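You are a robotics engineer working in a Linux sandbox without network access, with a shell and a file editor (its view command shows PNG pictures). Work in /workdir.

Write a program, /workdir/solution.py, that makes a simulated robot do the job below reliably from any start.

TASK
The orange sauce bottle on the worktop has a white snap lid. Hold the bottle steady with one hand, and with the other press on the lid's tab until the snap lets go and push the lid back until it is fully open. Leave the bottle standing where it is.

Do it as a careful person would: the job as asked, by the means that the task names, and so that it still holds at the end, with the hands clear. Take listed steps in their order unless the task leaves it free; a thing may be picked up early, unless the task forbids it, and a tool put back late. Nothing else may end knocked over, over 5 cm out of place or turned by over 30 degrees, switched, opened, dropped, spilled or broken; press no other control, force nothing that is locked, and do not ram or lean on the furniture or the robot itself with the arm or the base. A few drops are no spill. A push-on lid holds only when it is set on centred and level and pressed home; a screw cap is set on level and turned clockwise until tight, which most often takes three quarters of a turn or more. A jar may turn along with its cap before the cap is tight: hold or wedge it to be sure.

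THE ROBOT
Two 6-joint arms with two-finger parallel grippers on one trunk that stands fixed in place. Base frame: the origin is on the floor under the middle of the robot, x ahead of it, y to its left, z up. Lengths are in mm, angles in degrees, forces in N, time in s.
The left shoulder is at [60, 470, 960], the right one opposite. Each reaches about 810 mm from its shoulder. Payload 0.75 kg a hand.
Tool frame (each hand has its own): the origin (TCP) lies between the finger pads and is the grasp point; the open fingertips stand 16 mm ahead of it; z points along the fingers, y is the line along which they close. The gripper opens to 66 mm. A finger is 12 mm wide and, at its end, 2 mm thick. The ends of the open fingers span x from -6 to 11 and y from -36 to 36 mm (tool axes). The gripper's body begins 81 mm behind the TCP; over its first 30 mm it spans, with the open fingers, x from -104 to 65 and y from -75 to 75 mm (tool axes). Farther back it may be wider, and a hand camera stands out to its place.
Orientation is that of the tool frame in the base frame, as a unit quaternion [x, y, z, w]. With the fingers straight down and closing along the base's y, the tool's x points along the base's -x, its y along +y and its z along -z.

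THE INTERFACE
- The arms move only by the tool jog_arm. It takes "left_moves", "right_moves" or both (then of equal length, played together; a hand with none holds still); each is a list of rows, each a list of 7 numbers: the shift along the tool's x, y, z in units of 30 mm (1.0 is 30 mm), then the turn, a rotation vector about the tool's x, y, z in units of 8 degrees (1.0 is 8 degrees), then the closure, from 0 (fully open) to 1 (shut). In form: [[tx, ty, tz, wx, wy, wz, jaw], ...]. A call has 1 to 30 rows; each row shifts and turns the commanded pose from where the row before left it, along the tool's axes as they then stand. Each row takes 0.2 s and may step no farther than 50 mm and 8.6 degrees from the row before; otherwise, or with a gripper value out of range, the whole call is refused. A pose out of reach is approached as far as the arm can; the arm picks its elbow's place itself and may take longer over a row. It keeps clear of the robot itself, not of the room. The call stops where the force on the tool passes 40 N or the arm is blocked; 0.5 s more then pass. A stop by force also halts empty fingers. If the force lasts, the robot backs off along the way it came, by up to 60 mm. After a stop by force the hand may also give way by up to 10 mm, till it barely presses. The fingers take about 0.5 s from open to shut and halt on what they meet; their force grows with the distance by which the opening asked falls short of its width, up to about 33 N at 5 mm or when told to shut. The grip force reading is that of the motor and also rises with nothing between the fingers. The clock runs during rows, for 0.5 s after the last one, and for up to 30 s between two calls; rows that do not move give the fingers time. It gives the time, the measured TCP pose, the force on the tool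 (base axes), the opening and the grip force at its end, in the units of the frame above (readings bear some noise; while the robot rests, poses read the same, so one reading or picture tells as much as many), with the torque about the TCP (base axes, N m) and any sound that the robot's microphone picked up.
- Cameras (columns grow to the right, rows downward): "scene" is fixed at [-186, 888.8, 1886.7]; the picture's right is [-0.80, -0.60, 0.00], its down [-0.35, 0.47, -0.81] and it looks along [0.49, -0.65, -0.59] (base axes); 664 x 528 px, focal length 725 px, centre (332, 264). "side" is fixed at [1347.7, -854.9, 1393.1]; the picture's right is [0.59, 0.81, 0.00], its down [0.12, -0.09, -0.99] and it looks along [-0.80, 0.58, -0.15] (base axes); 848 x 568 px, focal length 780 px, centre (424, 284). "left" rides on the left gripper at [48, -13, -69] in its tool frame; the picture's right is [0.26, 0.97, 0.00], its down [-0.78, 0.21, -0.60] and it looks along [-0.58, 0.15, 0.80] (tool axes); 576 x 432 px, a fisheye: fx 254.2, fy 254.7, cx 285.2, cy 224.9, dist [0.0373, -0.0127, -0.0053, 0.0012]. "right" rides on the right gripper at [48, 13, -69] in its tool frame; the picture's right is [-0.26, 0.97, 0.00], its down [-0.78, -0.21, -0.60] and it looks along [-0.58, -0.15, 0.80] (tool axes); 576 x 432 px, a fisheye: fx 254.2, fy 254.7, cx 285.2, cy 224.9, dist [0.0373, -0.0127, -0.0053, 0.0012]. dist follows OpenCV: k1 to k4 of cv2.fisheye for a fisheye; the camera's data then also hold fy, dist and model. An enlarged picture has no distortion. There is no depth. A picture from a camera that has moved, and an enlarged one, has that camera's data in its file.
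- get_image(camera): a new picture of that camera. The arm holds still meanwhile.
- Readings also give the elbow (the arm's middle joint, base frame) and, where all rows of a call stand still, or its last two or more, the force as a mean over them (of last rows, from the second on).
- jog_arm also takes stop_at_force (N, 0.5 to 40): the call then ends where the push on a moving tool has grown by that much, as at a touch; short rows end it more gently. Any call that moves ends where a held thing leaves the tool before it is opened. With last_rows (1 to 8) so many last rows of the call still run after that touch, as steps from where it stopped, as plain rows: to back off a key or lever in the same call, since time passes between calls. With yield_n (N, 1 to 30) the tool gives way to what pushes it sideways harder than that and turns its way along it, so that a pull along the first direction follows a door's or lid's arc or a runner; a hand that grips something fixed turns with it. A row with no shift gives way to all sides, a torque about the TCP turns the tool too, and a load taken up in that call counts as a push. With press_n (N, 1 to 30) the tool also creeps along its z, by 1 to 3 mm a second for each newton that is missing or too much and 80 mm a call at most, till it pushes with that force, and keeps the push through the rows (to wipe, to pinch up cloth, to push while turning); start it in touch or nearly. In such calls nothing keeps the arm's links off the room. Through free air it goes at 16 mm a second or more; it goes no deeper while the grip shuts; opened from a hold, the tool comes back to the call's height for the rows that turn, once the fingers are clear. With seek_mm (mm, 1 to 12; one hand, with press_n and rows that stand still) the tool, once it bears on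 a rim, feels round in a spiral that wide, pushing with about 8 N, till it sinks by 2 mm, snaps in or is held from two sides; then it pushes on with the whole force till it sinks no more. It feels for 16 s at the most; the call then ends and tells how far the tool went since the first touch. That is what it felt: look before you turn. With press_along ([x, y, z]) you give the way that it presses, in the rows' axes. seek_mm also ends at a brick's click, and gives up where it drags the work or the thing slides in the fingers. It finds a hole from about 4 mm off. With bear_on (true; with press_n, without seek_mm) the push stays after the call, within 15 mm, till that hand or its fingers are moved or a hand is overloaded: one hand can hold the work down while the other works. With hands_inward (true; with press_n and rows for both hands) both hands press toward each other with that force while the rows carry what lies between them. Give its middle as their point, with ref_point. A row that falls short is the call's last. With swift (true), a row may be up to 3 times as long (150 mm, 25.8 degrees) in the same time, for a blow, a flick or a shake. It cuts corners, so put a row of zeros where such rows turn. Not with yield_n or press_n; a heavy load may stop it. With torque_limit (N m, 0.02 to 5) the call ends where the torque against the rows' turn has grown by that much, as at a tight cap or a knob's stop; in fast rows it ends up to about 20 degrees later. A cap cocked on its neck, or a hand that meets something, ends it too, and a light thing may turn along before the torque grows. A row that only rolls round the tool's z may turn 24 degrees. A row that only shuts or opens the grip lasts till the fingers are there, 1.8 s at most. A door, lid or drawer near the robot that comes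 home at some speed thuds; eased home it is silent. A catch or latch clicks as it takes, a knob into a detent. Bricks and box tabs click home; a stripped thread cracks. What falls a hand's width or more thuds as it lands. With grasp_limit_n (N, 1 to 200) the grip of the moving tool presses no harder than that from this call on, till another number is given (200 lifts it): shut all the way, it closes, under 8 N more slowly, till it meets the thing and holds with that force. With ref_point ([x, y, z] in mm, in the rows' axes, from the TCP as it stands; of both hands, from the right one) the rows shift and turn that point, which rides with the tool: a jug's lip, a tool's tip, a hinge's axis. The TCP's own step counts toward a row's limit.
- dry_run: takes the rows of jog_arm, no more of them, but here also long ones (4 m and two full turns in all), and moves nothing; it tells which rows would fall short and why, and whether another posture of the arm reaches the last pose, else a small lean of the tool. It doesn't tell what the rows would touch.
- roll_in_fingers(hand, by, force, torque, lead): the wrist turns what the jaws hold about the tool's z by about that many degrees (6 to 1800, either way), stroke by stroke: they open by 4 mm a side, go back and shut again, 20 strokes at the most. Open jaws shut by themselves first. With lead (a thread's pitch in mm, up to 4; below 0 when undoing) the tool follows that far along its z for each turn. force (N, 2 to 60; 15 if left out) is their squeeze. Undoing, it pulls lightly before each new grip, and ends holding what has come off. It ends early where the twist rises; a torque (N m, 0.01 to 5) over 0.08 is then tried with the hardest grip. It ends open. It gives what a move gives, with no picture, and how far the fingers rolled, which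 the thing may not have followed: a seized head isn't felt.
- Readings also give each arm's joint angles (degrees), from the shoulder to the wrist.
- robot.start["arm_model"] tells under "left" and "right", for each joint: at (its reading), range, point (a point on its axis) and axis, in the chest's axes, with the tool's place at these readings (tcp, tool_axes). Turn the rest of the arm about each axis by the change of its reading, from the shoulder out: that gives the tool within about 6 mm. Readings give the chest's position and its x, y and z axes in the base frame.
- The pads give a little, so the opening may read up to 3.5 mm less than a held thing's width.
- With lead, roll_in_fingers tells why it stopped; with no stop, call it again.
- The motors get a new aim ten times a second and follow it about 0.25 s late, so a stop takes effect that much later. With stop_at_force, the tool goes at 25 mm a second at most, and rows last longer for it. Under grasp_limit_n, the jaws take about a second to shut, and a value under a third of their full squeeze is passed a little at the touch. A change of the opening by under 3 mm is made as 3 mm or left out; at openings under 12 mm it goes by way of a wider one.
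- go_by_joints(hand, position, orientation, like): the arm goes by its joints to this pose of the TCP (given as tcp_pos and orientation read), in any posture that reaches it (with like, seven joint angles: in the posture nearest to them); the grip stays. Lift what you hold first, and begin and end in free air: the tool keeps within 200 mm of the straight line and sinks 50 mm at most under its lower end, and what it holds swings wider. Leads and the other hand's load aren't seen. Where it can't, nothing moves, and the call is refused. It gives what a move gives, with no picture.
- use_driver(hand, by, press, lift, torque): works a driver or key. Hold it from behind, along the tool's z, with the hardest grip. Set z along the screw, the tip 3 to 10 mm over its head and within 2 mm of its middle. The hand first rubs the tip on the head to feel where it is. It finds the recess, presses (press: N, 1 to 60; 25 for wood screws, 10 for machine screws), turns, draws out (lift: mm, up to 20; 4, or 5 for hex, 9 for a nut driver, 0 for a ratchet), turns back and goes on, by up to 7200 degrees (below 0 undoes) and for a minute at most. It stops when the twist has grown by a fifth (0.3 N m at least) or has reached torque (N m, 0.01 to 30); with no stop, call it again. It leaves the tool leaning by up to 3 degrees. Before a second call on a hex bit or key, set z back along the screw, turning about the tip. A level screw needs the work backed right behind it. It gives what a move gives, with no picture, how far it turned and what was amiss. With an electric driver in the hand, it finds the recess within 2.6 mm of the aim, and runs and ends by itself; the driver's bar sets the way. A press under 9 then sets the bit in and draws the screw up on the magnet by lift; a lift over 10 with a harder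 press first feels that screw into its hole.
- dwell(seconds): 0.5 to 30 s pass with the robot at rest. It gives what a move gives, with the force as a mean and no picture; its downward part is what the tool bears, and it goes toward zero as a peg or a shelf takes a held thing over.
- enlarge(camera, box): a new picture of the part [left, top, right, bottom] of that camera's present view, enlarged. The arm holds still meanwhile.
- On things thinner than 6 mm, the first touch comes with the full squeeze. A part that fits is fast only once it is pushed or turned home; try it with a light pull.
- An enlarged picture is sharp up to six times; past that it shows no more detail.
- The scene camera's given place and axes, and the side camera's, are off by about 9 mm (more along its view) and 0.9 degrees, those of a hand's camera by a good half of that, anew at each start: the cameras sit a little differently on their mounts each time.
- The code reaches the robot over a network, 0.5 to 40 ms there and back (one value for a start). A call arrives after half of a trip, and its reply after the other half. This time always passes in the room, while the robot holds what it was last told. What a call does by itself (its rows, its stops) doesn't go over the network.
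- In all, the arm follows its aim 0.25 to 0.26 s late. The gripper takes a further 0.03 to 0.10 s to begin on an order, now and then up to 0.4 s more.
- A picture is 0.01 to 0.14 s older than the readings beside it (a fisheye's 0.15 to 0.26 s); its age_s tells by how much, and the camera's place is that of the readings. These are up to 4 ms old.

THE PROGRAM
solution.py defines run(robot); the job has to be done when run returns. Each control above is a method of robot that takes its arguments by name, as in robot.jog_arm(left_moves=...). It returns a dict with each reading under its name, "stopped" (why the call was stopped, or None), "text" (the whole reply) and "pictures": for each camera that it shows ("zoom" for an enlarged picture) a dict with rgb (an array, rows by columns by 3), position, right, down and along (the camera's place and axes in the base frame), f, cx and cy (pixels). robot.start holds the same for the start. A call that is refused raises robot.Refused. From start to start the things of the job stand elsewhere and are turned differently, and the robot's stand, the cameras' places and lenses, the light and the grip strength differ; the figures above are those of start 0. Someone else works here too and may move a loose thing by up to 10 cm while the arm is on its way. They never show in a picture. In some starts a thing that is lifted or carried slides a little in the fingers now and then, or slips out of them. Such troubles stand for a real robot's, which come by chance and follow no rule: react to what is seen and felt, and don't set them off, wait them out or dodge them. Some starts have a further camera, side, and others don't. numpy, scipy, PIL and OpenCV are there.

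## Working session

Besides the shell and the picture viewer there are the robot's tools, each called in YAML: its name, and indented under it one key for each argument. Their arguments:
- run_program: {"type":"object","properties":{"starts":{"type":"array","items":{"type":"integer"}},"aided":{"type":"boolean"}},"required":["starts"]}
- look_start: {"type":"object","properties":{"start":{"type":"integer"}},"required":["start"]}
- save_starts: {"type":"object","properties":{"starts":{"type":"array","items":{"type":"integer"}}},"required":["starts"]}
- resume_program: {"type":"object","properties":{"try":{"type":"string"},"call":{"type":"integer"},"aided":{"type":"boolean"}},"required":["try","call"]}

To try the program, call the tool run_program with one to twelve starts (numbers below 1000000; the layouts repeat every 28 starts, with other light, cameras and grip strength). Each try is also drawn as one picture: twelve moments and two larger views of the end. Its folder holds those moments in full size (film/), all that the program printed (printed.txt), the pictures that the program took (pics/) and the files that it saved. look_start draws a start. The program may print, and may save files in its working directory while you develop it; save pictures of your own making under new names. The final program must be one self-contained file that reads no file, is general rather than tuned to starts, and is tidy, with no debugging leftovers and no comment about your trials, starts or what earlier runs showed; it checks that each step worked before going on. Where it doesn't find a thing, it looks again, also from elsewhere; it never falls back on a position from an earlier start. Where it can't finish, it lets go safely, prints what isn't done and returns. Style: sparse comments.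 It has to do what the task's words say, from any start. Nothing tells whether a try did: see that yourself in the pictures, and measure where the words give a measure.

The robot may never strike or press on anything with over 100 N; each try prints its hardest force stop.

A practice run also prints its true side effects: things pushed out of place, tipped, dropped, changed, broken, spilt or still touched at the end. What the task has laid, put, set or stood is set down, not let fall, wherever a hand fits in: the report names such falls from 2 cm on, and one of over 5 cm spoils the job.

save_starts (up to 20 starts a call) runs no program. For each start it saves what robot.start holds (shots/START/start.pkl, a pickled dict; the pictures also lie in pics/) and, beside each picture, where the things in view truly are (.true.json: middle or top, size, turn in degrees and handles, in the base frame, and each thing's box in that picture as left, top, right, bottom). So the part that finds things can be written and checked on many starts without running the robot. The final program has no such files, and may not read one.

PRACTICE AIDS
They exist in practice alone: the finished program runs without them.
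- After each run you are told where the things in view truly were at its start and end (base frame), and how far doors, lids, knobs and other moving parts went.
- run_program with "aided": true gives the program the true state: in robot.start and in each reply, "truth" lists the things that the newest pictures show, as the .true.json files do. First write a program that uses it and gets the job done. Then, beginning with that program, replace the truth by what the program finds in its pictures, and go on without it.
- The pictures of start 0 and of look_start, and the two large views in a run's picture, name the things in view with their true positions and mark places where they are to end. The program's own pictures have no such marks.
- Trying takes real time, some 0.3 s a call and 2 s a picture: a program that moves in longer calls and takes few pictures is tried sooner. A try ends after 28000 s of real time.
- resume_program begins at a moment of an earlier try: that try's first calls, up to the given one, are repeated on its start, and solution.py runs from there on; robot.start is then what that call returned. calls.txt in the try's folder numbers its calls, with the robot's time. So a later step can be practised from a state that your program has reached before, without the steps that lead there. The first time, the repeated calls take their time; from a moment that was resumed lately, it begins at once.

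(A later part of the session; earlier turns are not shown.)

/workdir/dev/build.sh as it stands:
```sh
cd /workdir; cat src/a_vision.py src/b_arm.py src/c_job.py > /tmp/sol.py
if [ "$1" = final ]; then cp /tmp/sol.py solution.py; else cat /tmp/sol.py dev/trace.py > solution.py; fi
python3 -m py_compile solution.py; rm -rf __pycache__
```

```bash
cd /workdir && cat src/b_arm.py
```

```text
# ---------------------------------------------------------------- arms

def tool_axes(direction, pitch):
    """Fingers pointing along the heading and down by pitch, closing level, camera on top."""
    forward = heading(direction) * np.cos(np.radians(pitch)) - UP * np.sin(np.radians(pitch))
    upward = unit(UP - forward * forward[2])
    return np.column_stack([upward, np.cross(forward, upward), forward])


def upright(pose):
    return Pose(pose(SEAM * UP) - SEAM * UP, turn(azimuth(pose.R[:, 0]) * UP))


def strides(a, b, mm, degrees=5.0):
    """How many steps of at most that shift and turn lie between two poses."""
    return max(np.linalg.norm(b.p - a.p) / mm, np.linalg.norm(turn_between(a.R, b.R)) / degrees)


class Arm:
    """Kinematics from the robot's arm model. Joints: waist, shoulder, (unused), elbow, roll, bend, roll."""

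    def __init__(self, start, name):
        model = start["arm_model"][name]
        points = np.array(model["point"]) + start["chest position"]
        self.shoulder = points[1]
        self.upper, self.fore = np.linalg.norm(points[3] - points[1]), np.linalg.norm(points[5] - points[3])
        self.hand = np.linalg.norm(np.array(model["tcp"]) - model["point"][5])
        self.sense = np.sign(model["axis"][0][2])
        upper_arm = (points[3] - points[1]) @ turn(self.sense * model["at"][0] * UP)
        self.crook = np.degrees(np.arctan2(upper_arm[0], upper_arm[2])) - model["at"][1]
        self.limits = np.array(model["range"], float)

    def joints(self, tool):
        """Joint angles with a positive bend of the wrist; the elbow's is negative out of reach."""
        wrist = tool.backed(self.hand).p - self.shoulder
        distance = np.linalg.norm(wrist)
        cosine = (distance ** 2 - self.upper ** 2 - self.fore ** 2) / (2 * self.upper * self.fore)
        elbow = np.arccos(np.clip(cosine, -1, 1))
        shoulder = np.arctan2(np.hypot(*wrist[:2]), wrist[2])
        shoulder -= np.arctan2(self.fore * np.sin(elbow), self.upper + self.fore * np.cos(elbow))
        shoulder, elbow, waist = np.degrees(shoulder), np.degrees(elbow), azimuth(wrist)
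        w = (turn(waist * UP) @ turn([0, shoulder + elbow, 0])).T @ tool.R
        first, last = azimuth(w[:2, 2]), azimuth([-w[2, 0], w[2, 1]])
        bend = np.degrees(np.arccos(np.clip(w[2, 2], -1, 1)))
        elbow = elbow + self.crook if distance < self.upper + self.fore else self.upper + self.fore - distance
        waist, first, last = self.sense * np.array([waist, first, last])
        return np.array([waist, shoulder - self.crook, 0, elbow, first, bend, last])

    def links(self, joints):
        """The axes of the arm's plane, the elbow's place and the tool's pose at these joint angles."""
        waist, first, last = self.sense * joints[[0, 4, 6]]
        plane = turn(waist * UP)
        elbow = self.shoulder + plane @ turn([0, joints[1] + self.crook, 0]) @ UP * self.upper
        forearm = plane @ turn([0, joints[1] + joints[3], 0])
        axes = forearm @ turn(first * UP) @ turn([0, joints[5], 0]) @ turn(last * UP)
        return plane, elbow, Pose(elbow + forearm @ UP * self.fore, axes).backed(-self.hand)

    def moves(self, start, end):
        """The turns of waist, shoulder and elbow between two tool poses."""
        return (self.joints(end) - self.joints(start))[[0, 1, 3]]

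    def play(self, tool):
        return PLAY + PLAY_PER_METRE * np.linalg.norm((tool.backed(120).p - self.shoulder)[:2]) / 1000

    def command(self, tool, lag):
        """The command that holds the tool in this pose while waist, shoulder and elbow trail by lag."""
        plane, elbow, _ = self.links(self.joints(tool))
        tool = swing(self.shoulder, lag[1] * plane[:, 1]) @ swing(elbow, lag[2] * plane[:, 1]) @ tool
        return swing(self.shoulder, lag[0] * self.sense * UP) @ tool

    def strain(self, path):
        """How near a path of tool poses comes to the joints' limits, full stretch and a straight wrist."""
        q = np.unwrap([self.joints(tool) for tool in path], period=360, axis=0)
        low = self.limits[:, 0] + [10, 15, 0, 50, 30, 0, 30]
        high = self.limits[:, 1] - [10, 10, 0, 20, 30, 25, 30]
        over = np.maximum(np.maximum(low - q, q - high), 0).max(0) / [5, 8, 1, 13, 8, 8, 8]
        return (over ** 2).sum() + (max(22 - q[:, 5].min(), 0) / 6) ** 2


class Hand:
    """One hand and its camera. bottle is the bottle's pose as this hand's own readings place it."""

    def __init__(self, robot, name):
        self.robot, self.name = robot, name
        self.arm = Arm(robot.start, name)
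        self.skew = np.eye(3)  # the tool's true axes in those that are read
        self.lag = np.zeros(3)
        self.jaw = 0.0
        self.bottle = None
        self.read(robot.start)
        self.home = self.arm.joints(self.reading)
        self.wide = robot.start["pictures"][name]
        self.camera = self.tool.inverse() @ camera_of(self.wide)
        self.mount, self.mount_quality = fit_mount(View(self.wide), self.tool, self.gap)

    def read(self, reply):
        axes = Rotation.from_quat(reply[self.name + "_orientation"]).as_matrix()
        self.reading = Pose(np.array(reply[self.name + "_tcp_pos"], float), axes)
        self.gap = reply[self.name + "_finger_gap"]
        self.force = np.array(reply[self.name + "_wrist_force"], float)
        return reply

    @property
    def tool(self):
        return Pose(self.reading.p, self.reading.R @ self.skew)

    @property
    def pose(self):
        """The tool in the bottle's frame."""
        return self.bottle.inverse() @ self.tool

    @property
    def tip(self):
        return self.pose([TIP_TOP, 0, TIP_Z])

    def way(self, base_heading):
        """A heading in the bottle's frame."""
        return wrap(base_heading - azimuth(self.bottle.R[:, 0]))

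    def send(self, rows, **options):
        for k in range(0, len(rows), 30):
            moves = [[*row, self.jaw] for row in rows[k:k + 30]]
            reply = self.read(self.robot.jog_arm(**{self.name + "_moves": moves}, **options))
            if reply["stopped"]:
                self.lag = np.zeros(3)
                raise Trouble(f"the {self.name} hand was stopped: {reply['stopped']}")

    def follow(self, path):
        """Play a path from the present reading on; the first rows take up the play of the joints that reverse."""
        start, end = path[0], path[-1]
        low, high = self.arm.play(end)
        lag = np.clip(self.lag + 12 * self.arm.moves(start, end), np.minimum(low, self.lag), np.maximum(high, self.lag))
        commands = [self.arm.command(start, part) for part in (self.lag, (self.lag + lag) / 2)]
        commands += [self.arm.command(pose, lag) for pose in path]
        steps = [a.inverse() @ b for a, b in zip(commands, commands[1:])]
        self.send([np.r_[s.p / 30, turn_between(np.eye(3), s.R) / 8].tolist() for s in steps] + [STILL])
        held_back = np.clip(lag + self.arm.moves(self.reading, end), 2 * low - high, 2 * high - low)
        self.lag = np.where(self.arm.moves(start, self.reading) > 0.5, high, held_back)

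    def jog(self, goal, step=15.0):
        start, shift, spin = self.reading, goal.p - self.tool.p, turn_between(self.tool.R, goal.R)
        parts = np.linspace(0, 1, int(strides(self.tool, goal, step)) + 2)
        self.follow([Pose(start.p + part * shift, turn(part * spin) @ start.R) for part in parts])

    def turn_joints(self, goal):
        def path(count):
            return [self.arm.links(q)[2] for q in np.linspace(self.arm.joints(self.reading), goal, count + 1)]

        rough = path(10)
        self.follow(path(int(10 * max(strides(a, b, 25.0) for a, b in zip(rough, rough[1:]))) + 1))

    def raised(self, tool):
        """The pose well above the bottle, drawn in so that the arm stretches no farther."""
        return tool.shifted(0.1 * (self.arm.shoulder - tool.backed(self.arm.hand).p) * [1, 1, 0] + 70 * UP)

    def is_near(self, goal):
        return strides(self.tool, goal, 60.0, 8.0) < 1

    def go_home(self):
        if not self.is_near(self.arm.links(self.home)[2]):
            self.jog(self.raised(self.tool), step=25.0)
            self.turn_joints(self.home)

    def travel(self, goal):
        """Go to a pose above the bottle; long ways lead through the home posture and end from above."""
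        if not self.is_near(goal):
            self.go_home()
            self.turn_joints(self.arm.joints(self.raised(Pose(goal.p, goal.R @ self.skew.T))))
        self.jog(goal, step=25.0)

    def grip(self, jaw):
        if jaw != self.jaw:
            self.jaw = jaw
            self.send([STILL] * 4)

    def bear_down(self, force):
        self.send([STILL] * 8, press_n=force, press_along=(-UP @ self.reading.R).tolist(), bear_on=True)

    def ease_off(self):
        """Take the downward push out of the soft joints, so that the hand stays put when it opens."""
        for _ in range(8):
            rise = np.clip(1.5 * self.force[2], 3, 25) * UP @ self.reading.R
            self.send([np.r_[rise / 30, 0, 0, 0].tolist(), STILL])
            if self.force[2] < 1.5:
                break
        low, high = self.arm.play(self.reading)
        self.lag = np.array([0.0, high[1], low[2]])

    def nudge(self, shift):
        self.jog(self.bottle @ self.pose.shifted(shift))

    def is_at(self, goal, tolerance):
        return (np.abs(self.pose.p - goal.p) < tolerance).all()

    def reach(self, goal, tolerance, tries=4):
        """Go to a pose in the bottle's frame."""
        for _ in range(tries):
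            self.jog(self.bottle @ goal)
            if self.is_at(goal, tolerance):
                break

    def servo(self, goal, tolerance, look):
        """Go to a pose in the bottle's frame and confirm it by look(), which renews the bottle's pose."""
        for _ in range(4):
            self.reach(goal, tolerance)
            if self.force[2] > BLOCKED_FORCE:
                raise Trouble(f"the {self.name} hand rests on something")
            look()
            if self.is_at(goal, 1.3 * np.asarray(tolerance)):
                return
        if not self.is_at(goal, 2.5 * np.asarray(tolerance)):
            raise Trouble(f"the {self.name} hand does not get to its place")

    def view(self, picture):
        self.reading = camera_of(picture) @ self.camera.inverse()
        return View(picture, self.tool @ self.camera.shifted(self.mount))

    def look(self):
        """A whole picture, which also serves to check the camera's mount against the open fingers."""
        self.wide = self.robot.get_image(camera=self.name)["pictures"][self.name]
        view = View(self.wide)
        mount, quality = fit_mount(view, camera_of(self.wide) @ self.camera.inverse(), self.gap)
        if quality > self.mount_quality:
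            self.mount, self.mount_quality = mount, quality
        return self.view(self.wide)

    def look_closely(self, points):
        """An enlarged picture round the points, and where the fingers cover it."""
        box = View(self.wide, self.tool @ self.camera.shifted(self.mount)).box_round(points, 18.0)
        view = self.view(self.robot.enlarge(camera=self.name, box=box)["pictures"]["zoom"])
        return view, finger_mask(view, self.tool, self.gap)

    def place_bottle(self, seen):
        """The bottle stands upright: what it seems to lean is the error of the hand's reading."""
        righting = swing(self.reading.p, np.degrees(np.cross(seen.R[:, 2], UP)))
        self.skew = Rotation.from_matrix(self.reading.R.T @ righting.R @ self.tool.R).as_matrix()
        self.bottle = upright(righting @ seen)

    def find(self, near, span=(140, 140)):
        """Search round near for the bottle."""
        for foot in likely_places(self.look(), near, span, [-20, 0, 20]):
            view, covered = self.look_closely(foot + BOTTLE_BOX)
            fit, lead = search_bottle(view, foot, covered)
            if fit.body > 0.45 and fit.cap > 0.3 and lead > 0.1 and fit.pose.R[2, 2] > 0.95:
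                self.place_bottle(fit.pose)
                return True
        return False

    def track(self, box, lid_shut):
        """Renew the bottle's pose from a picture of this part of it; False if it is not seen there."""
        view, covered = self.look_closely(self.bottle(box))
        fit = fit_bottle(view, self.bottle, (10, 6, 4, 2, 1.2), (8.0, 1.5, 2.0), lid_shut, covered)
        seen = fit.body + fit.cap > 0.7 and max(fit.body, fit.cap) > 0.5
        if seen:
            self.place_bottle(fit.pose)
        return seen

    def watch(self, box=BOTTLE_BOX, lid_shut=False):
        if not any(self.track(box, lid_shut) for _ in range(2)):
            raise Trouble(f"the {self.name} hand lost sight of the bottle")
```

```bash
cd /workdir && cat src/c_job.py
```

```text
# ---------------------------------------------------------------- tool poses in the bottle's frame

def hand_pose(point, way, pitch, on_tool):
    axes = tool_axes(way, pitch)
    return Pose(np.asarray(point, float) - axes @ on_tool, axes)


def lookout_pose(way):
    return hand_pose((CAP_TOP + 70) * UP, way, 0, [0, 0, 100])


def hold_pose(way):
    return hand_pose(HOLD_HEIGHT * UP, way, 0, [TIP_MIDDLE, 0, 4])


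def inspect_pose(way):
    return hand_pose((SEAM + 20) * UP, way, FOLD_PITCH, [TIP_MIDDLE, 0, TIP_Z + 62])


def tab_pose(way, distance=CAP_RADIUS + 1, height=SEAM - 6):
    """The upper corner of the shut fingertips beside the cap, under the tab."""
    return hand_pose([distance, 2 * heading(way)[1], height], way, 0, [TIP_TOP, 0, TIP_Z])


def fold_pose(way, angle):
    """The fingertips against the lid's underside when it stands at angle."""
    radius = np.interp(angle, [30, 70, 110, 150], [38, 29, 29, 33])
    point = HINGE + turn([0, -angle, 0]) @ [radius, 4 * heading(way)[1], -5]
    return hand_pose(point, way, FOLD_PITCH, [TIP_MIDDLE, 0, TIP_Z])


# ---------------------------------------------------------------- sharing out the work

Plan = namedtuple("Plan", "opener opener_heading holder holder_heading")


def holding(way):
    behind_hinge = max(35 - abs(way), 0)
    return [lookout_pose(way), hold_pose(way).backed(65), hold_pose(way)], (behind_hinge / 22) ** 2


def opening(way):
    askew = 180 - abs(way)
    path = [lookout_pose(way), tab_pose(way, 42), tab_pose(way)] + [fold_pose(way, a) for a in (55, 110, FULLY_OPEN)]
    return path, (askew / 45) ** 2 + (max(askew - 70, 0) / 8) ** 2


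def rate_headings(hand, role):
    """The cost of each heading (base frame) from which the hand could play the role."""
    straight = azimuth(hand.bottle.p - hand.arm.shoulder)
    costs = {}
    for h in range(-180, 180, 4):
        if abs(h - straight) < 85:
            path, cost = role(hand.way(h))
            costs[h] = cost + hand.arm.strain([hand.bottle @ pose for pose in path]) + ((h - straight) / 55) ** 2
    return costs


def rate_plans(hands):
    costs = {}
    for opener, holder in (hands, hands[::-1]):
        opens, holds = rate_headings(opener, opening), rate_headings(holder, holding)
        for a, b in product(opens, holds):
            crowding = max(115 - abs(wrap(a - b)), 0)
            costs[Plan(opener, a, holder, b)] = opens[a] + holds[b] + (crowding / 15) ** 2
    return costs


# ---------------------------------------------------------------- the job

class Job:
    def __init__(self, robot):
        self.robot = robot
        self.hands = Hand(robot, "left"), Hand(robot, "right")
        self.opener = self.holder = None
        self.ways = {}  # the hands that are down at the bottle, with their headings in its frame
        self.lid = 0.0

    def locate(self):
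        """A rough pose of the bottle from the fixed cameras, else from the hands' cameras."""
        for camera in ("scene", "side", "scene"):
            if camera in self.robot.start["pictures"]:
                view = View(self.robot.get_image(camera=camera)["pictures"][camera])
                for foot in likely_places(view, WORKTOP_MIDDLE, WORKTOP_SPAN, [0]):
                    fit, lead = search_bottle(view, foot)
                    if fit.body > 0.45 and lead > 0.15:
                        return fit.pose
        for hand in self.hands:
            side = np.sign(hand.arm.shoulder[1])
            hand.travel(Pose(WORKTOP_MIDDLE + [-150, 230 * side, 360], tool_axes(-65 * side, 15)))
            if hand.find(WORKTOP_MIDDLE, WORKTOP_SPAN):
                return hand.bottle
        raise Trouble("the bottle was not found")

    def expect(self, bottle):
        for hand in self.hands:
            hand.bottle = upright(bottle)

    def take_position(self):
        """Bring both hands to where they look down on the bottle, by a plan that suits what they see."""
        if self.hands[0].bottle is None:
            self.expect(self.locate())
        plan = None
        for _ in range(6):
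            costs = rate_plans(self.hands)
            best = min(costs, key=costs.get)
            if costs.get(plan, np.inf) < costs[best] + 1.5:
                self.opener, self.holder = plan.opener, plan.holder
                return plan
            plan = best
            roles = (plan.opener, plan.opener_heading), (plan.holder, plan.holder_heading)
            lookouts = {hand: hand.bottle @ lookout_pose(hand.way(h)) for hand, h in roles}
            for hand, lookout in lookouts.items():
                if not hand.is_near(lookout):
                    hand.go_home()
            for hand, lookout in lookouts.items():
                expected = hand.bottle
                hand.travel(lookout)
                found = hand.find(expected.p)
                if not found or np.linalg.norm(hand.bottle.p - expected.p) > 60:
                    self.expect(hand.bottle if found else self.locate())
                    plan = None
                    break
        raise Trouble("the hands do not see the bottle where it was expected")

    def take_hold(self, base_heading):
        """Grip the bottle's shoulder and press it down on the worktop."""
        hand = self.holder
        self.ways[hand] = hand.way(base_heading)
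        hold = hold_pose(self.ways[hand])
        hand.servo(hold.backed(85).shifted(55 * UP), 15.0, hand.watch)
        hand.servo(hold.backed(65).shifted(4 * UP), 8.0, hand.watch)
        hand.servo(hold.backed(35).shifted(4 * UP), [3.0, 3.0, 5.0], hand.watch)
        hand.reach(hold.backed(17).shifted(2 * UP), 3.0, tries=1)
        hand.servo(hold, [2.5, 2.5, 3.0], hand.watch)
        hand.grip(1.0)
        if not 30 < hand.gap < 61:
            raise Trouble("the fingers did not close on the bottle's shoulder")
        hand.bear_down(HOLD_DOWN_FORCE)
        hand.watch()
        if not hand.is_at(hold, [9.0, 9.0, 16.0]):
            raise Trouble("the bottle does not sit between the fingers")

    def open_lid(self, base_heading):
        hand = self.opener
        if not hand.track(BOTTLE_BOX, False) and not hand.find(hand.bottle.p):
            raise Trouble(f"the {hand.name} hand lost sight of the bottle")
        self.ways[hand] = hand.way(base_heading)
        for _ in range(7):
            if self.inspect():
                return
            hand.grip(1.0)
            if self.lid < AJAR:
                self.lift_tab()
            else:
                self.fold_lid()
            hand.nudge([15, 0, 6])
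        raise Trouble("the lid does not open fully")

    def inspect(self):
        """Measure the lid's angle through the open fingers. True if it is fully open."""
        hand = self.opener
        hand.reach(inspect_pose(self.ways[hand]), 6.0)
        hand.grip(0.0)
        hand.watch()
        view, covered = hand.look_closely(hand.bottle(LID_BOX))
        self.lid = lid_angle(view, hand.bottle, covered, self.lid)
        return self.lid > FULLY_OPEN - LID_TOLERANCE

    def lift_tab(self):
        """Slide the fingertips up the cap's side until the tab gives, and raise the lid part way."""
        hand = self.opener
        way = self.ways[hand]
        shut = self.lid < 7

        def look():
            hand.track(CAP_BOX, shut)

        hand.servo(tab_pose(way, 42, SEAM), 5.0, lambda: hand.watch(CAP_BOX, shut))
        hand.servo(tab_pose(way, 28), [2.5, 3.0, 3.0], look)
        hand.servo(tab_pose(way), [1.2, 3.0, 3.5], look)
        for _ in range(14):
            x, y, z = hand.tip
            if z > CAP_TOP - 3 or hand.force[2] < -MOST_LIFT_FORCE:
                break
            hand.nudge([np.clip(CAP_RADIUS + 0.7 - x, -2, 0), np.clip(y, -3, 3) - y, 6])
            if hand.tip[2] < SEAM + 1:
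                look()
        z = hand.tip[2]
        if z > CAP_TOP + 6:  # the hand sprang up as the snap let go: get under the lid again
            hand.nudge([5, 0, 0])
            hand.reach(tab_pose(way, CAP_RADIUS + 2.5, min(z - 8, CAP_TOP + 2)), 2.5, tries=3)
        if hand.tip[2] > CAP_TOP - 3:
            for angle in (30, 44, 58):
                hand.reach(fold_pose(way, angle), 4.0, tries=2)

    def fold_lid(self):
        """Follow the lid's arc over the hinge and press it lightly against its stop."""
        hand = self.opener
        way = self.ways[hand]
        first = np.clip(self.lid - 15, AJAR, 120)
        hand.reach(fold_pose(way, first).shifted([18, 0, 0]), 4.0)
        for angle in np.linspace(first, FULLY_OPEN, int((FULLY_OPEN - first) / 16) + 2):
            hand.reach(fold_pose(way, angle), 5.0, tries=2)
        for _ in range(4):
            hand.nudge([-1, 0, -5])
            if hand.force[2] > STOP_FORCE:
                break

    def withdraw(self, hand):
        """Take the hand back to its lookout; the holder first slides off the bottle on the level."""
        if hand not in self.ways:
            return
        way = self.ways[hand]
        if hand is self.holder:
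            if hand.jaw:
                hand.ease_off()
            hand.grip(0.0)
            hold = hold_pose(way).shifted(5 * UP)
            for distance in (12, 30, 60):
                if hold.inverse()(hand.pose.p)[2] > -distance:
                    hand.reach(hold.backed(distance), 5.0, tries=2)
        elif hand.jaw:
            hand.nudge([15, 0, 0])
            hand.reach(inspect_pose(way), 10.0, tries=2)
        hand.reach(lookout_pose(way), 15.0)
        hand.grip(0.0)
        del self.ways[hand]

    def attempt(self):
        plan = self.take_position()
        self.take_hold(plan.holder_heading)
        self.open_lid(plan.opener_heading)
        self.withdraw(self.holder)
        if not self.inspect():
            raise Trouble("the lid did not stay fully open")

    def clear_away(self):
        """Take both hands off the bottle, the opener first. True if they are clear."""
        for hand in (self.opener, self.holder):
            for _ in range(3):
                with suppress(Trouble, self.robot.Refused):
                    self.withdraw(hand)
        return not self.ways

    def retire(self):
        """Open both hands and raise those that are clear."""
        for hand in filter(None, (self.opener, self.holder)):
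            with suppress(Trouble, self.robot.Refused):
                hand.grip(0.0)
                if hand not in self.ways:
                    hand.jog(hand.raised(hand.tool), step=25.0)


def run(robot):
    job = Job(robot)
    done, clear = False, True
    for _ in range(ATTEMPTS):
        try:
            job.attempt()
            done = True
        except (Trouble, robot.Refused) as trouble:
            print(f"Attempt given up: {trouble}.")
        clear = job.clear_away()
        if done or not clear:
            break
    job.retire()
    if done:
        print(f"The bottle stands and its lid is fully open (seen at {job.lid:.0f} degrees).")
    else:
        print("NOT DONE: the lid is not confirmed to be fully open.")
    if not clear:
        print("NOT DONE: a hand could not be taken clear of the bottle.")
```

```bash
cd /workdir && sh dev/build.sh && cat /tmp/sol.py dev/trace.py dev/faults.py > solution.py && python3 -m py_compile solution.py; rm -rf __pycache__; cat dev/trace.py; cat dev/stats.py
```

```text
import pickle
np.set_printoptions(precision=1, suppress=True, linewidth=200)
LOG, LINES, STATE = [], [], dict(truth='', lid=None, t=0, n=0)
def _tr(reply):
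    t = reply.get('truth') or []
    b = [x for x in t if x['name'] == 'burger sauce bottle']; l = [x for x in t if 'lid' in x['name']]
    if l: STATE['lid'] = l[0]['now']
    if b: STATE['b'] = f"B{[int(v) for v in b[0]['centre']]} y{b[0]['yaw']:.0f} t{b[0]['tilt']}"
    STATE['truth'] = f"{STATE.get('b','')} L{STATE['lid']}"
def _line(*a):
    LINES.append(f"[{STATE['n']:3d} {STATE['t']:5.1f}] " + ' '.join(str(x) for x in a)); open('trace.txt', 'w').write('\n'.join(LINES) + '\n')
class Proxy:
    def __init__(s, robot): s.r = robot; s.start = robot.start; s.Refused = robot.Refused; _tr(robot.start); LOG.append(dict(tag='start', reply={a: b for a, b in robot.start.items() if a not in ('pictures', 'text')}))
    def __getattr__(s, name):
        def call(**k):
            try: reply = getattr(s.r, name)(**k)
            except s.Refused as e: _line('REFUSED', name, e); raise
            STATE['n'] += 1; STATE['t'] = reply.get('time_s', STATE['t']); _tr(reply)
            if name not in ('get_image', 'enlarge'): LOG.append(dict(tag='call', n=STATE['n'], name=name, args=k, reply={a: b for a, b in reply.items() if a not in ('pictures', 'text', 'truth')}))
            extra = [x for x in reply['text'].split('\n') if x and not x.startswith(('stops so far', 'left_', 'right_', 'time_s', 'chest', 'left joints', 'right joints'))]
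            if extra and name not in ('get_image', 'enlarge'): _line('   TEXT', name, extra)
            return reply
        return call
def _wrap(cls, name, after):
    f = getattr(cls, name)
    def g(self, *a, **k):
        try: r = f(self, *a, **k)
        except Trouble as e: _line('TROUBLE in', name, e); raise
        after(self, r, *a, **k); return r
    setattr(cls, name, g)
def _jog(h, r, *path, **k):
    if h.bottle is None: return
    e = (h.pose.p - (h.bottle.inverse() @ path[0]).p) if path else ''
    _line('  jog', h.name[0], 'tip', h.pose([TIP_TOP, 0, TIP_Z]), 'err', e, 'F', h.force, 'lag', h.lag, STATE['truth'])
_wrap(Hand, 'jog', _jog)
_wrap(Hand, 'turn_joints', lambda h, r, q: _line('  joints', h.name[0], q, 'off', h.arm.joints(h.reading) - q, 'F', h.force))
for _m in ('grip', 'bear_down', 'ease_off'): _wrap(Hand, _m, lambda h, r, *a, _m=_m: _line('  ' + _m, h.name[0], 'tip', h.tip if h.bottle else '', 'F', h.force, 'gap', h.gap, STATE['truth']))
_fit = fit_bottle
def fit_bottle(view, guess, reaches, spread=(30.0, 4.0, 15.0), lid_shut=True, covered=None):
    f = _fit(view, guess, reaches, spread, lid_shut, covered)
    if spread[0] < 20:
        _line(' track', f'q {f.body:.2f} {f.cap:.2f}', 'moved', guess.inverse()(f.pose(190 * UP)) - 190 * UP, 'turn', turn_between(guess.R, f.pose.R))
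        LOG.append(dict(tag='track', n=STATE['n'], pic=view.data, cam=(view.position, view.axes), guess=tuple(guess), pose=tuple(f.pose), covered=covered > .5, lid=STATE['lid'], lid_shut=lid_shut))
    return f
_la = lid_angle
def lid_angle(view, bottle, covered, last):
    global lid_match
    M = []; keep = lid_match
    lid_match = lambda *a: (M.append(keep(*a)), M[-1])[1]
    r = _la(view, bottle, covered, last); lid_match = keep
    m = np.max(M, axis=0); A = np.arange(0.0, FULLY_OPEN + 11, 2)
    _line(' lid', r, A[m.argmax()], f'peak {m.max():.2f} margin {m.max()-m[abs(A-A[m.argmax()])>=16].max():.2f}')
    LOG.append(dict(tag='lid', n=STATE['n'], pic=view.data, cam=(view.position, view.axes), pose=tuple(bottle), covered=covered > .5, lid=STATE['lid']))
    return r
_search = search_bottle
def search_bottle(view, foot, covered=None):
    f, lead = _search(view, foot, covered)
    _line('search', f'q {f.body:.2f} {f.cap:.2f} lead {lead:.2f}', f.pose(190 * UP), f'yaw {azimuth(f.pose.R[:,0]):.0f}', STATE['truth'])
    return f, lead
def _phase(name):
    def after(j, r, *a, **k):
        more = ''
        if name == 'take_position':
            p = r; more = f'{p.opener.name} psi {wrap(p.opener.way(p.opener_heading)-180):.0f} hold {p.holder.way(p.holder_heading):.0f} mounts ' + ' '.join(f'{h.mount}{h.mount_quality:.2f}' for h in j.hands)
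        if name == 'inspect':
            more = f'seen {j.lid}'
        if name == 'take_hold': more = f'gap {j.holder.gap} {j.holder.pose.p}'
        _line('==', name, more, STATE['truth'])
        if name == 'take_position': print(more.split(' mounts')[0], end='; ')
        if name == 'inspect': print(f"{j.lid:.0f}/{STATE['lid']}" if STATE['lid'] is not None else f'{j.lid:.0f}', end=' ')
    _wrap(Job, name, after)
for _n in [n for n in vars(Job) if not n.startswith('_') and n not in ('expect', 'withdraw')]: _phase(_n)
_run = run
def run(robot):
    try: _run(Proxy(robot))
    finally: pickle.dump(LOG, open('log.pkl', 'wb'))
import re,glob,sys,numpy as np
np.set_printoptions(precision=1,suppress=True,linewidth=200)
for f in sorted(sum((glob.glob(f'/workdir/runs/{a}*/trace.txt') for a in sys.argv[1:]),[])):
    L=open(f).read().split('\n')
    E=np.array([np.array(m[1].split(),float) for m in (re.search(r'jog.* err \[(.*?)\]',x) for x in L) if m])
    after=[re.search(r'err \[(.*?)\]',L[i+2])[1].split()[2] for i,x in enumerate(L) if 'ease_off' in x and 'err' in L[i+2]]
    lids=[' '.join(x.split()[-3::2]) for x in L if '  lid ' in x]
    tr=np.array([(float(m[1]),float(m[2])) for m in (re.search(r'track q (\S+) (\S+)',x) for x in L) if m])
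    se=[' '.join(m.groups()) for m in (re.search(r'search q (\S+) (\S+) lead (\S+)',x) for x in L) if m]
    print(f[14:-10],'jogs',len(E),'mad',np.median(np.abs(E),0),'wd',after,'track min %.2f %.2f'%(tr.sum(1).min(),tr.max(1).min()),'lid',' | '.join(lids),' S',' | '.join(se),[x[13:90] for x in L if 'TEXT' in x or 'TROUBLE' in x or 'REFUSED' in x][:3])
```

run_program:
  starts: [3,5,6,7,8,10,12,14]
  aided: true

```text
start 3: the program ran to its end; ended at 221 s after 133 calls; force stops 0; side effects: none; picture: runs/023_start3/film.png
truly, at the start (base frame, mm): burger sauce bottle middle [402.0, 21.0, 1012.0], turned -48.0 degrees; burger sauce bottle flip lid middle [402.0, 21.0, 1114.0], turned to -0.0 degrees (shut 0.0, open 150.0)
truly, at the end (base frame, mm): burger sauce bottle middle [403.0, 19.0, 1012.0], turned -48.0 degrees; burger sauce bottle flip lid middle [433.0, 45.0, 1118.0], turned to 150.0 degrees (shut 0.0, open 150.0)
truly, parts that move: burger sauce bottle flip lid turns from 0 (shut) to 150 (open) degrees: -0 at the start, -0 to 150 on the way, 150 at the end
FAULT shift
right psi 4 hold 67; Attempt given up: the left hand lost sight of the bottle.
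right psi -0 hold 67; 2/-0.0 20/18.6 60/58.4 148/150.0 146/150.0 The bottle stands and its lid is fully open (seen at 146 degrees).

start 5: the program ran to its end; ended at 158 s after 120 calls; force stops 0; side effects: none; picture: runs/023_start5/film.png
truly, at the start (base frame, mm): burger sauce bottle middle [523.0, -21.0, 1012.0], turned -95.0 degrees; burger sauce bottle flip lid middle [523.0, -21.0, 1114.0], turned to -0.0 degrees (shut 0.0, open 150.0)
truly, at the end (base frame, mm): burger sauce bottle middle [525.0, -20.0, 1012.0], turned -95.0 degrees; burger sauce bottle flip lid middle [564.0, -23.0, 1118.0], turned to 150.0 degrees (shut 0.0, open 150.0)
truly, parts that move: burger sauce bottle flip lid turns from 0 (shut) to 150 (open) degrees: -0 at the start, -0 to 150 on the way, 150 at the end; casserole drawer slides from 0 (shut) to 456 (open) mm: 0 at the start, 0 to 0 on the way, 0 at the end
FAULT half
left psi -21 hold -87; 2/-0.0 56/54.8 Attempt given up: injected.
left psi -21 hold -87; 56/54.7 146/150.0 148/150.0 The bottle stands and its lid is fully open (seen at 148 degrees).

start 6: the program ran to its end; ended at 135 s after 91 calls; force stops 0; side effects: none; picture: runs/023_start6/film.png
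truly, at the start (base frame, mm): burger sauce bottle middle [478.0, -100.0, 1012.0], turned 18.0 degrees; burger sauce bottle flip lid middle [478.0, -100.0, 1114.0], turned to -0.0 degrees (shut 0.0, open 150.0)
truly, at the end (base frame, mm): burger sauce bottle middle [478.0, -99.0, 1012.0], turned 18.0 degrees; burger sauce bottle flip lid middle [466.0, -62.0, 1118.0], turned to 150.0 degrees (shut 0.0, open 150.0)
truly, parts that move: burger sauce bottle flip lid turns from 0 (shut) to 150 (open) degrees: -0 at the start, -0 to 150 on the way, 150 at the end; casserole drawer slides from 0 (shut) to 456 (open) mm: 0 at the start, 0 to 0 on the way, 0 at the end
FAULT blind
right psi -27 hold 33; 2/-0.0 60/58.4 148/150.0 148/150.0 The bottle stands and its lid is fully open (seen at 148 degrees).

start 7: the program ran to its end; ended at 163 s after 126 calls; force stops 0; side effects: none; picture: runs/023_start7/film.png
truly, at the start (base frame, mm): burger sauce bottle middle [428.0, -19.0, 1012.0], turned 9.0 degrees; burger sauce bottle flip lid middle [428.0, -19.0, 1114.0], turned to -0.0 degrees (shut 0.0, open 150.0)
truly, at the end (base frame, mm): burger sauce bottle middle [429.0, -22.0, 1012.0], turned 9.0 degrees; burger sauce bottle flip lid middle [423.0, 17.0, 1118.0], turned to 150.0 degrees (shut 0.0, open 150.0)
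truly, parts that move: burger sauce bottle flip lid turns from 0 (shut) to 150 (open) degrees: -0 at the start, -0 to 150 on the way, 150 at the end
FAULT tab
right psi -20 hold 43; 2/-0.0 Attempt given up: injected.
right psi -20 hold 43; 2/-0.0 62/59.9 150/150.0 152/150.0 The bottle stands and its lid is fully open (seen at 152 degrees).

start 8: the program ran to its end; ended at 233 s after 130 calls; force stops 0; side effects: none; picture: runs/023_start8/film.png
truly, at the start (base frame, mm): burger sauce bottle middle [496.0, -48.0, 1012.0], turned 124.0 degrees; burger sauce bottle flip lid middle [496.0, -48.0, 1114.0], turned to -0.0 degrees (shut 0.0, open 150.0)
truly, at the end (base frame, mm): burger sauce bottle middle [496.0, -47.0, 1012.0], turned 124.0 degrees; burger sauce bottle flip lid middle [464.0, -69.0, 1118.0], turned to 150.0 degrees (shut 0.0, open 150.0)
truly, parts that move: burger sauce bottle flip lid turns from 0 (shut) to 150 (open) degrees: -0 at the start, -0 to 150 on the way, 150 at the end; casserole drawer slides from 0 (shut) to 456 (open) mm: 0 at the start, 0 to 0 on the way, 0 at the end
FAULT shift2
left psi 58 hold 28; Attempt given up: the right hand lost sight of the bottle.
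left psi 54 hold 32; 2/-0.0 66/65.3 148/150.0 148/150.0 The bottle stands and its lid is fully open (seen at 148 degrees).

start 10: the program ran to its end; ended at 146 s after 116 calls; force stops 0; side effects: none; picture: runs/023_start10/film.png
truly, at the start (base frame, mm): burger sauce bottle middle [487.0, -56.0, 1012.0], turned 53.0 degrees; burger sauce bottle flip lid middle [487.0, -56.0, 1114.0], turned to -0.0 degrees (shut 0.0, open 150.0)
truly, at the end (base frame, mm): burger sauce bottle middle [488.0, -56.0, 1012.0], turned 53.0 degrees; burger sauce bottle flip lid middle [456.0, -33.0, 1118.0], turned to 150.0 degrees (shut 0.0, open 150.0)
truly, parts that move: burger sauce bottle flip lid turns from 0 (shut) to 150 (open) degrees: -0 at the start, -0 to 150 on the way, 150 at the end
FAULT final
right psi -38 hold -32; 2/-0.0 56/54.1 148/150.0 148/150.0 Attempt given up: injected.
right psi -42 hold -31; 146/150.0 148/150.0 The bottle stands and its lid is fully open (seen at 148 degrees).

start 12: the program ran to its end; ended at 142 s after 110 calls; force stops 0; side effects: none; picture: runs/023_start12/film.png
truly, at the start (base frame, mm): burger sauce bottle middle [510.0, -34.0, 1012.0], turned 117.0 degrees; burger sauce bottle flip lid middle [510.0, -34.0, 1114.0], turned to -0.0 degrees (shut 0.0, open 150.0)
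truly, at the end (base frame, mm): burger sauce bottle middle [510.0, -36.0, 1012.0], turned 117.0 degrees; burger sauce bottle flip lid middle [474.0, -53.0, 1118.0], turned to 150.0 degrees (shut 0.0, open 150.0)
truly, parts that move: burger sauce bottle flip lid turns from 0 (shut) to 150 (open) degrees: -0 at the start, -0 to 150 on the way, 150 at the end; casserole drawer slides from 0 (shut) to 456 (open) mm: 0 at the start, 0 to 0 on the way, 0 at the end
FAULT smallshift
left psi 68 hold 33; Attempt given up: the right hand lost sight of the bottle.
left psi 68 hold 33; 0/-0.0 60/60.6 148/150.0 148/150.0 The bottle stands and its lid is fully open (seen at 148 degrees).

start 14: the program ran to its end; ended at 150 s after 101 calls; force stops 0; side effects: none; picture: runs/023_start14/film.png
truly, at the start (base frame, mm): burger sauce bottle middle [567.0, 46.0, 1012.0], turned -11.0 degrees; burger sauce bottle flip lid middle [567.0, 46.0, 1114.0], turned to -0.0 degrees (shut 0.0, open 150.0)
truly, at the end (base frame, mm): burger sauce bottle middle [568.0, 48.0, 1012.0], turned -13.0 degrees; burger sauce bottle flip lid middle [577.0, 86.0, 1118.0], turned to 150.0 degrees (shut 0.0, open 150.0)
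truly, parts that move: burger sauce bottle flip lid turns from 0 (shut) to 150 (open) degrees: -0 at the start, -0 to 150 on the way, 150 at the end
FAULT blind
right psi -18 hold 44; 2/-0.0 58/54.8 150/150.0 150/150.0 The bottle stands and its lid is fully open (seen at 150 degrees).
```

View /workdir/runs/023_start8/film.png

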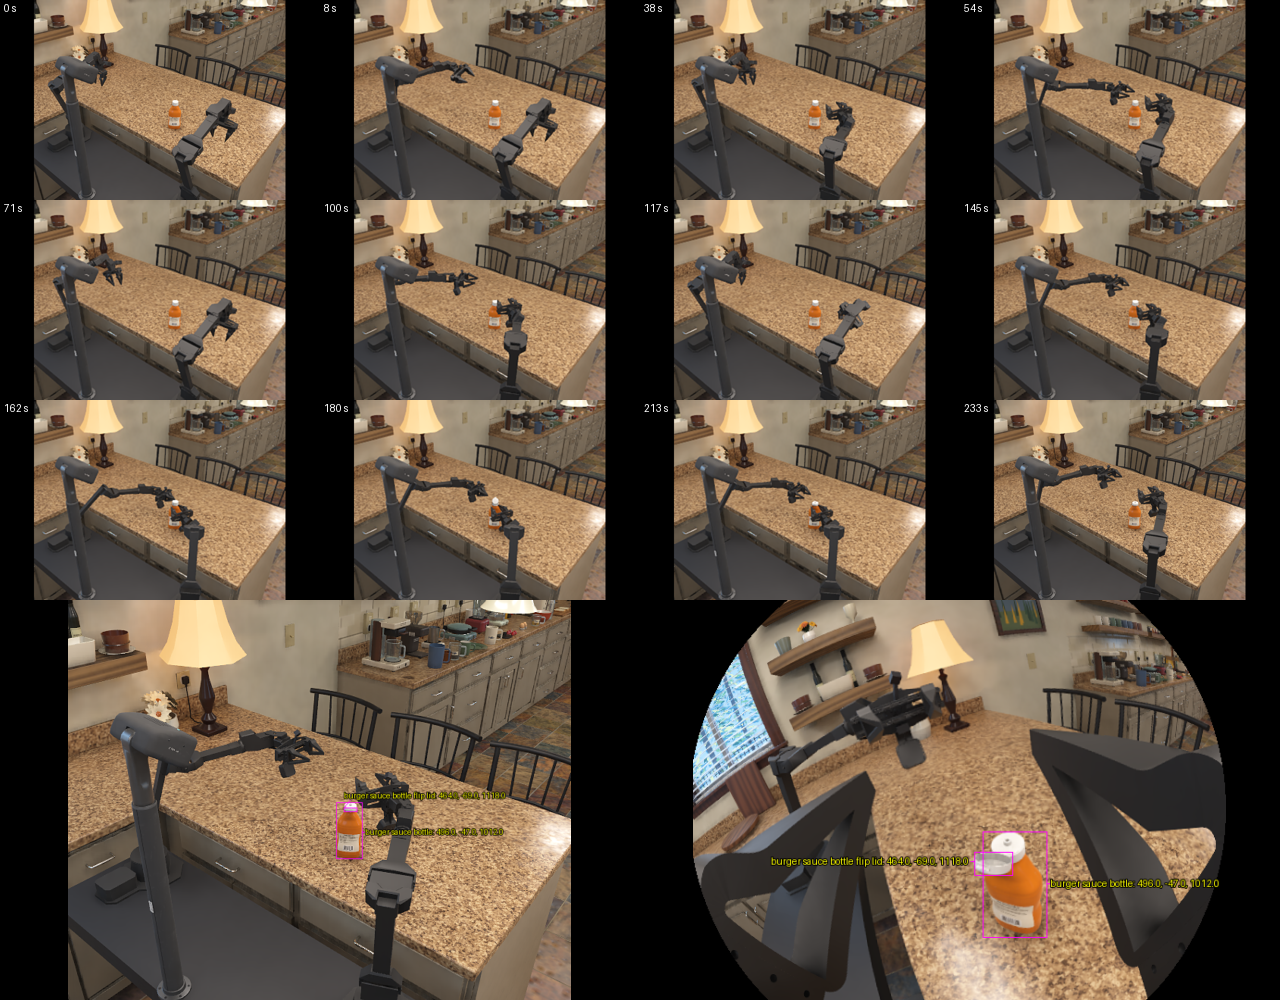

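```bash
cd /workdir && sh dev/build.sh final && wc -l solution.py && grep -nE "open\(|pickle|truth|trace|import " solution.py; awk 'length > 120' solution.py | wc -l; python3 -m pyflakes solution.py 2>&1 | head; grep -n "#" solution.py; cat runs/023_start8/trace.txt | grep -vE "  jog| track" | cut -c1-200 | head -50
```

```text
1014 solution.py
2:from collections import namedtuple
3:from contextlib import suppress
4:from itertools import product
6:import cv2
7:import numpy as np
8:from scipy.ndimage import map_coordinates
9:from scipy.spatial.transform import Rotation
0
python3.13: No module named pyflakes
13:# Bottle frame (mm): origin under the middle of the foot, z up, x toward the tab.
20:LABELS = [(0.0, 65.7, 26.8, 113.0), (180.0, 56.0, 31.0, 100.0)]  # middle and half angle, bottom, top
26:# Finger wedge in the tool frame: its end, and how it grows per mm behind the end.
31:# Degrees by which waist, shoulder and elbow trail their command when they turn backward and forward.
33:PLAY_PER_METRE = np.array([[0.0, -4.9, 0.0], [0.0, -1.4, 0.0]])  # of the hand's distance from the waist
36:WORKTOP_MIDDLE, WORKTOP_SPAN = np.array([500.0, 0.0, 914.0]), (400, 550)  # the region that is searched
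94:# ---------------------------------------------------------------- pictures
184:# ---------------------------------------------------------------- the bottle's shape
278:# ---------------------------------------------------------------- finding the bottle
280:Fit = namedtuple("Fit", "pose body cap")  # with the shares of the body's and the cap's edges that were found
425:# ---------------------------------------------------------------- the fingers as their camera sees them
480:# ---------------------------------------------------------------- arms
565:        self.skew = np.eye(3)  # the tool's true axes in those that are read
742:# ---------------------------------------------------------------- tool poses in the bottle's frame
773:# ---------------------------------------------------------------- sharing out the work
810:# ---------------------------------------------------------------- the job
817:        self.ways = {}  # the hands that are down at the bottle, with their headings in its frame
931:        if z > CAP_TOP + 6:  # the hand sprang up as the snap let go: get under the lid again
[  1   0.0] search q 0.81 1.00 lead 0.59 [ 507.   -36.5 1106.2] yaw 34 B[496, -48, 1012] y124 t0 L-0.0
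[  1   0.0] == locate  B[496, -48, 1012] y124 t0 L-0.0
[  3   9.3]   joints l [25.3 15.3  0.  69.2 87.1 62.8 96.3] off [ 0.1 -0.2  0.  -0.2 -0.9  0.1  0.2] F [-16.5  10.1  -9.3]
[  6  11.2] search q 0.91 0.81 lead 0.71 [ 496.5  -49.2 1096. ] yaw 34 B[496, -48, 1012] y124 t0 L-0.0
[  8  20.9]   joints r [27.5 -7.4  0.  97.8 90.6 36.5 89.3] off [ 0.1 -0.4  0.  -0.4 -0.9  0.2  0. ] F [ 1.2 -2.9  5.9]
[ 11  22.9] search q 0.91 1.00 lead 0.71 [ 485.4  -38.8 1103.1] yaw 36 B[496, -48, 1012] y124 t0 L-0.0
[ 11  22.9] == take_position left psi 58 hold 28 mounts [ 3.  -6.4 -6.1]0.83 [-8.2  0.2  2.1]0.97 B[496, -48, 1012] y124 t0 L-0.0
[ 14  26.7] TROUBLE in take_hold the right hand lost sight of the bottle
[ 14  26.7] TROUBLE in attempt the right hand lost sight of the bottle
[ 14  26.7]   grip r tip [-63.1 -33.1 221.1] F [13.4  7.4 -1.3] gap 65.9 B[496, -48, 1012] y124 t0 L-0.0
[ 15  29.0]   grip r tip [-74.8 -39.4 286.3] F [ 2.7  0.8 -9. ] gap 65.9 B[496, -48, 1012] y124 t0 L-0.0
[ 15  29.0] == clear_away  B[496, -48, 1012] y124 t0 L-0.0
[ 18  39.3]   joints l [ -0.2 -19.2   0.   90.7  -0.  108.8  -0.2] off [-0.3 -0.9  0.  -0.3  0.5  0.2  0. ] F [12.  -0.9  9.2]
[ 20  48.0]   joints l [41.6 12.8  0.  72.7 81.4 38.9 98. ] off [-0.2 -0.1  0.   1.   0.1  0.3 -0.3] F [-7.3  8.2 -2.4]
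[ 23  49.9] search q 0.55 0.71 lead 0.10 [ 493.4  -52.8 1099.3] yaw -140 B[496, -48, 1012] y124 t0 L-0.0
[ 24  49.9] search q 0.55 0.72 lead 0.13 [ 493.3  -52.6 1099.5] yaw -140 B[496, -48, 1012] y124 t0 L-0.0
[ 27  62.4]   joints r [ -0.  -19.3   0.   90.7  -0.1 108.8   0.3] off [-0.6  0.4  0.  -0.3  0.4  0.   0.6] F [-7.6  0.8 -8.2]
[ 30  73.2]   joints l [ -0.2 -19.2   0.   90.7  -0.  108.8  -0.2] off [-0.2 -0.6  0.  -0.7  0.1  0.1 -0.4] F [11.6 -0.5  7.8]
[ 32  82.2]   joints r [ 29.5 -12.8   0.  104.4  91.6  30.5  89.9] off [-0.1 -0.   0.   0.1 -0.6 -0.1 -0.5] F [ 1.6 -2.3  4.5]
[ 35  84.1] search q 0.90 1.00 lead 0.69 [ 489.   -38.2 1104.8] yaw 36 B[496, -48, 1012] y124 t0 L-0.0
[ 37  94.3]   joints l [39.9 -1.4  0.  92.3 90.9 24.  86.3] off [-0.6  0.3  0.   0.2 -0.8  0.6  0.8] F [0.9 1.8 4.9]
[ 40  96.2] search q 0.76 0.72 lead 0.51 [ 490.8  -50.8 1097.5] yaw 33 B[496, -48, 1012] y124 t0 L-0.0
[ 43 108.7]   joints l [ -0.2 -19.2   0.   90.7  -0.  108.8  -0.2] off [-0.3 -0.7  0.  -0.6 -0.4  0.   0. ] F [ 1.3 -1.4 -6.6]
[ 46 120.1]   joints r [ -0.  -19.3   0.   90.7  -0.1 108.8   0.3] off [-0.5 -0.2  0.  -0.2  0.5 -0.3 -0.3] F [ 2.5  1.3 -7.4]
[ 48 128.2]   joints l [26.7 17.7  0.  65.6 85.  65.6 95.8] off [-0.1 -0.5  0.   0.8 -0.3  0.1 -0.1] F [-13.7   8.6  -6.4]
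[ 51 130.1] search q 0.93 0.82 lead 0.73 [ 493.1  -52.6 1099.6] yaw 34 B[496, -48, 1012] y124 t0 L-0.0
[ 53 140.0]   joints r [25.9 -8.1  0.  98.6 90.  42.1 91.8] off [-0.3  0.1  0.   0.1 -0.5  0.1 -0.2] F [ 0.8 -2.4  4.8]
[ 56 141.9] search q 0.87 0.99 lead 0.70 [ 488.2  -39.9 1102.4] yaw 36 B[496, -48, 1012] y124 t0 L-0.0
[ 56 141.9] == take_position left psi 54 hold 32 mounts [ 3.  -6.4 -6.1]0.83 [-8.3  0.2  2.5]0.99 B[496, -48, 1012] y124 t0 L-0.0
[ 66 153.7]   grip r tip [ 11.4   5.9 170.3] F [-8.4 -7.7  2.5] gap 51.1 B[496, -48, 1012] y124 t0 L-0.0
[ 67 155.8]   bear_down r tip [ 11.7   5.5 171.7] F [ 1.2 -0.4 18.9] gap 51.1 B[496, -47, 1012] y124 t0 L-0.0
[ 68 155.8] == take_hold gap 51.1 [ -3.2  -1.6 161.6] B[496, -47, 1012] y124 t0 L-0.0
[ 70 157.9]   grip l tip [ 33.9  53.  222.5] F [ 3.3 -0.7  4.7] gap 65.9 B[496, -47, 1012] y124 t0 L-0.0
[ 72 157.9]  lid 2.0 2.0 peak 0.60 margin 0.40
[ 72 157.9] == inspect seen 2.0 B[496, -47, 1012] y124 t0 L-0.0
[ 73 160.2]   grip l tip [ 36.2  51.9 219.8] F [ 3.1 -1.   4.5] gap 0.0 B[496, -47, 1012] y124 t0 L-0.0
[ 88 176.6] == lift_tab  B[496, -47, 1012] y124 t0 L63.4
[ 91 181.7]   grip l tip [ 36.1  51.3 231. ] F [ 17.1 -10.7   1.2] gap 65.9 B[496, -47, 1012] y124 t0 L65.3
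[ 93 181.7]  lid 66.0 66.0 peak 0.56 margin 0.43
[ 93 181.7] == inspect seen 66.0 B[496, -47, 1012] y124 t0 L65.3
[ 94 184.0]   grip l tip [ 35.1  50.6 230.6] F [17.4 -9.6  0.4] gap 0.0 B[496, -47, 1012] y124 t0 L65.3
[111 207.5] == fold_lid  B[496, -47, 1012] y124 t0 L150.0
[114 213.1]   grip l tip [ 36.3  50.9 222.5] F [ 19.4 -11.1   0.4] gap 65.5 B[496, -47, 1012] y124 t0 L150.0
[116 213.1]  lid 148.0 148.0 peak 0.86 margin 0.68
[116 213.1] == inspect seen 148.0 B[496, -47, 1012] y124 t0 L150.0
[116 213.1] == open_lid  B[496, -47, 1012] y124 t0 L150.0
[119 216.4]   ease_off r tip [ 14.6   6.4 170.5] F [-0.1 -2.   1.3] gap 50.7 B[498, -46, 1012] y124 t1 L150.0
[120 217.7]   grip r tip [ 14.7   6.9 167.2] F [1.4 0.1 2. ] gap 65.9 B[496, -47, 1012] y124 t0 L150.0
[124 225.0]   grip r tip [-73.6 -43.9 288.9] F [ 1.7  1.9 -7.7] gap 65.9 B[496, -47, 1012] y124 t0 L150.0
[125 226.3]   grip l tip [ 36.   51.7 229.5] F [-5.1  1.2 -6.1] gap 65.5 B[496, -47, 1012] y124 t0 L150.0
```

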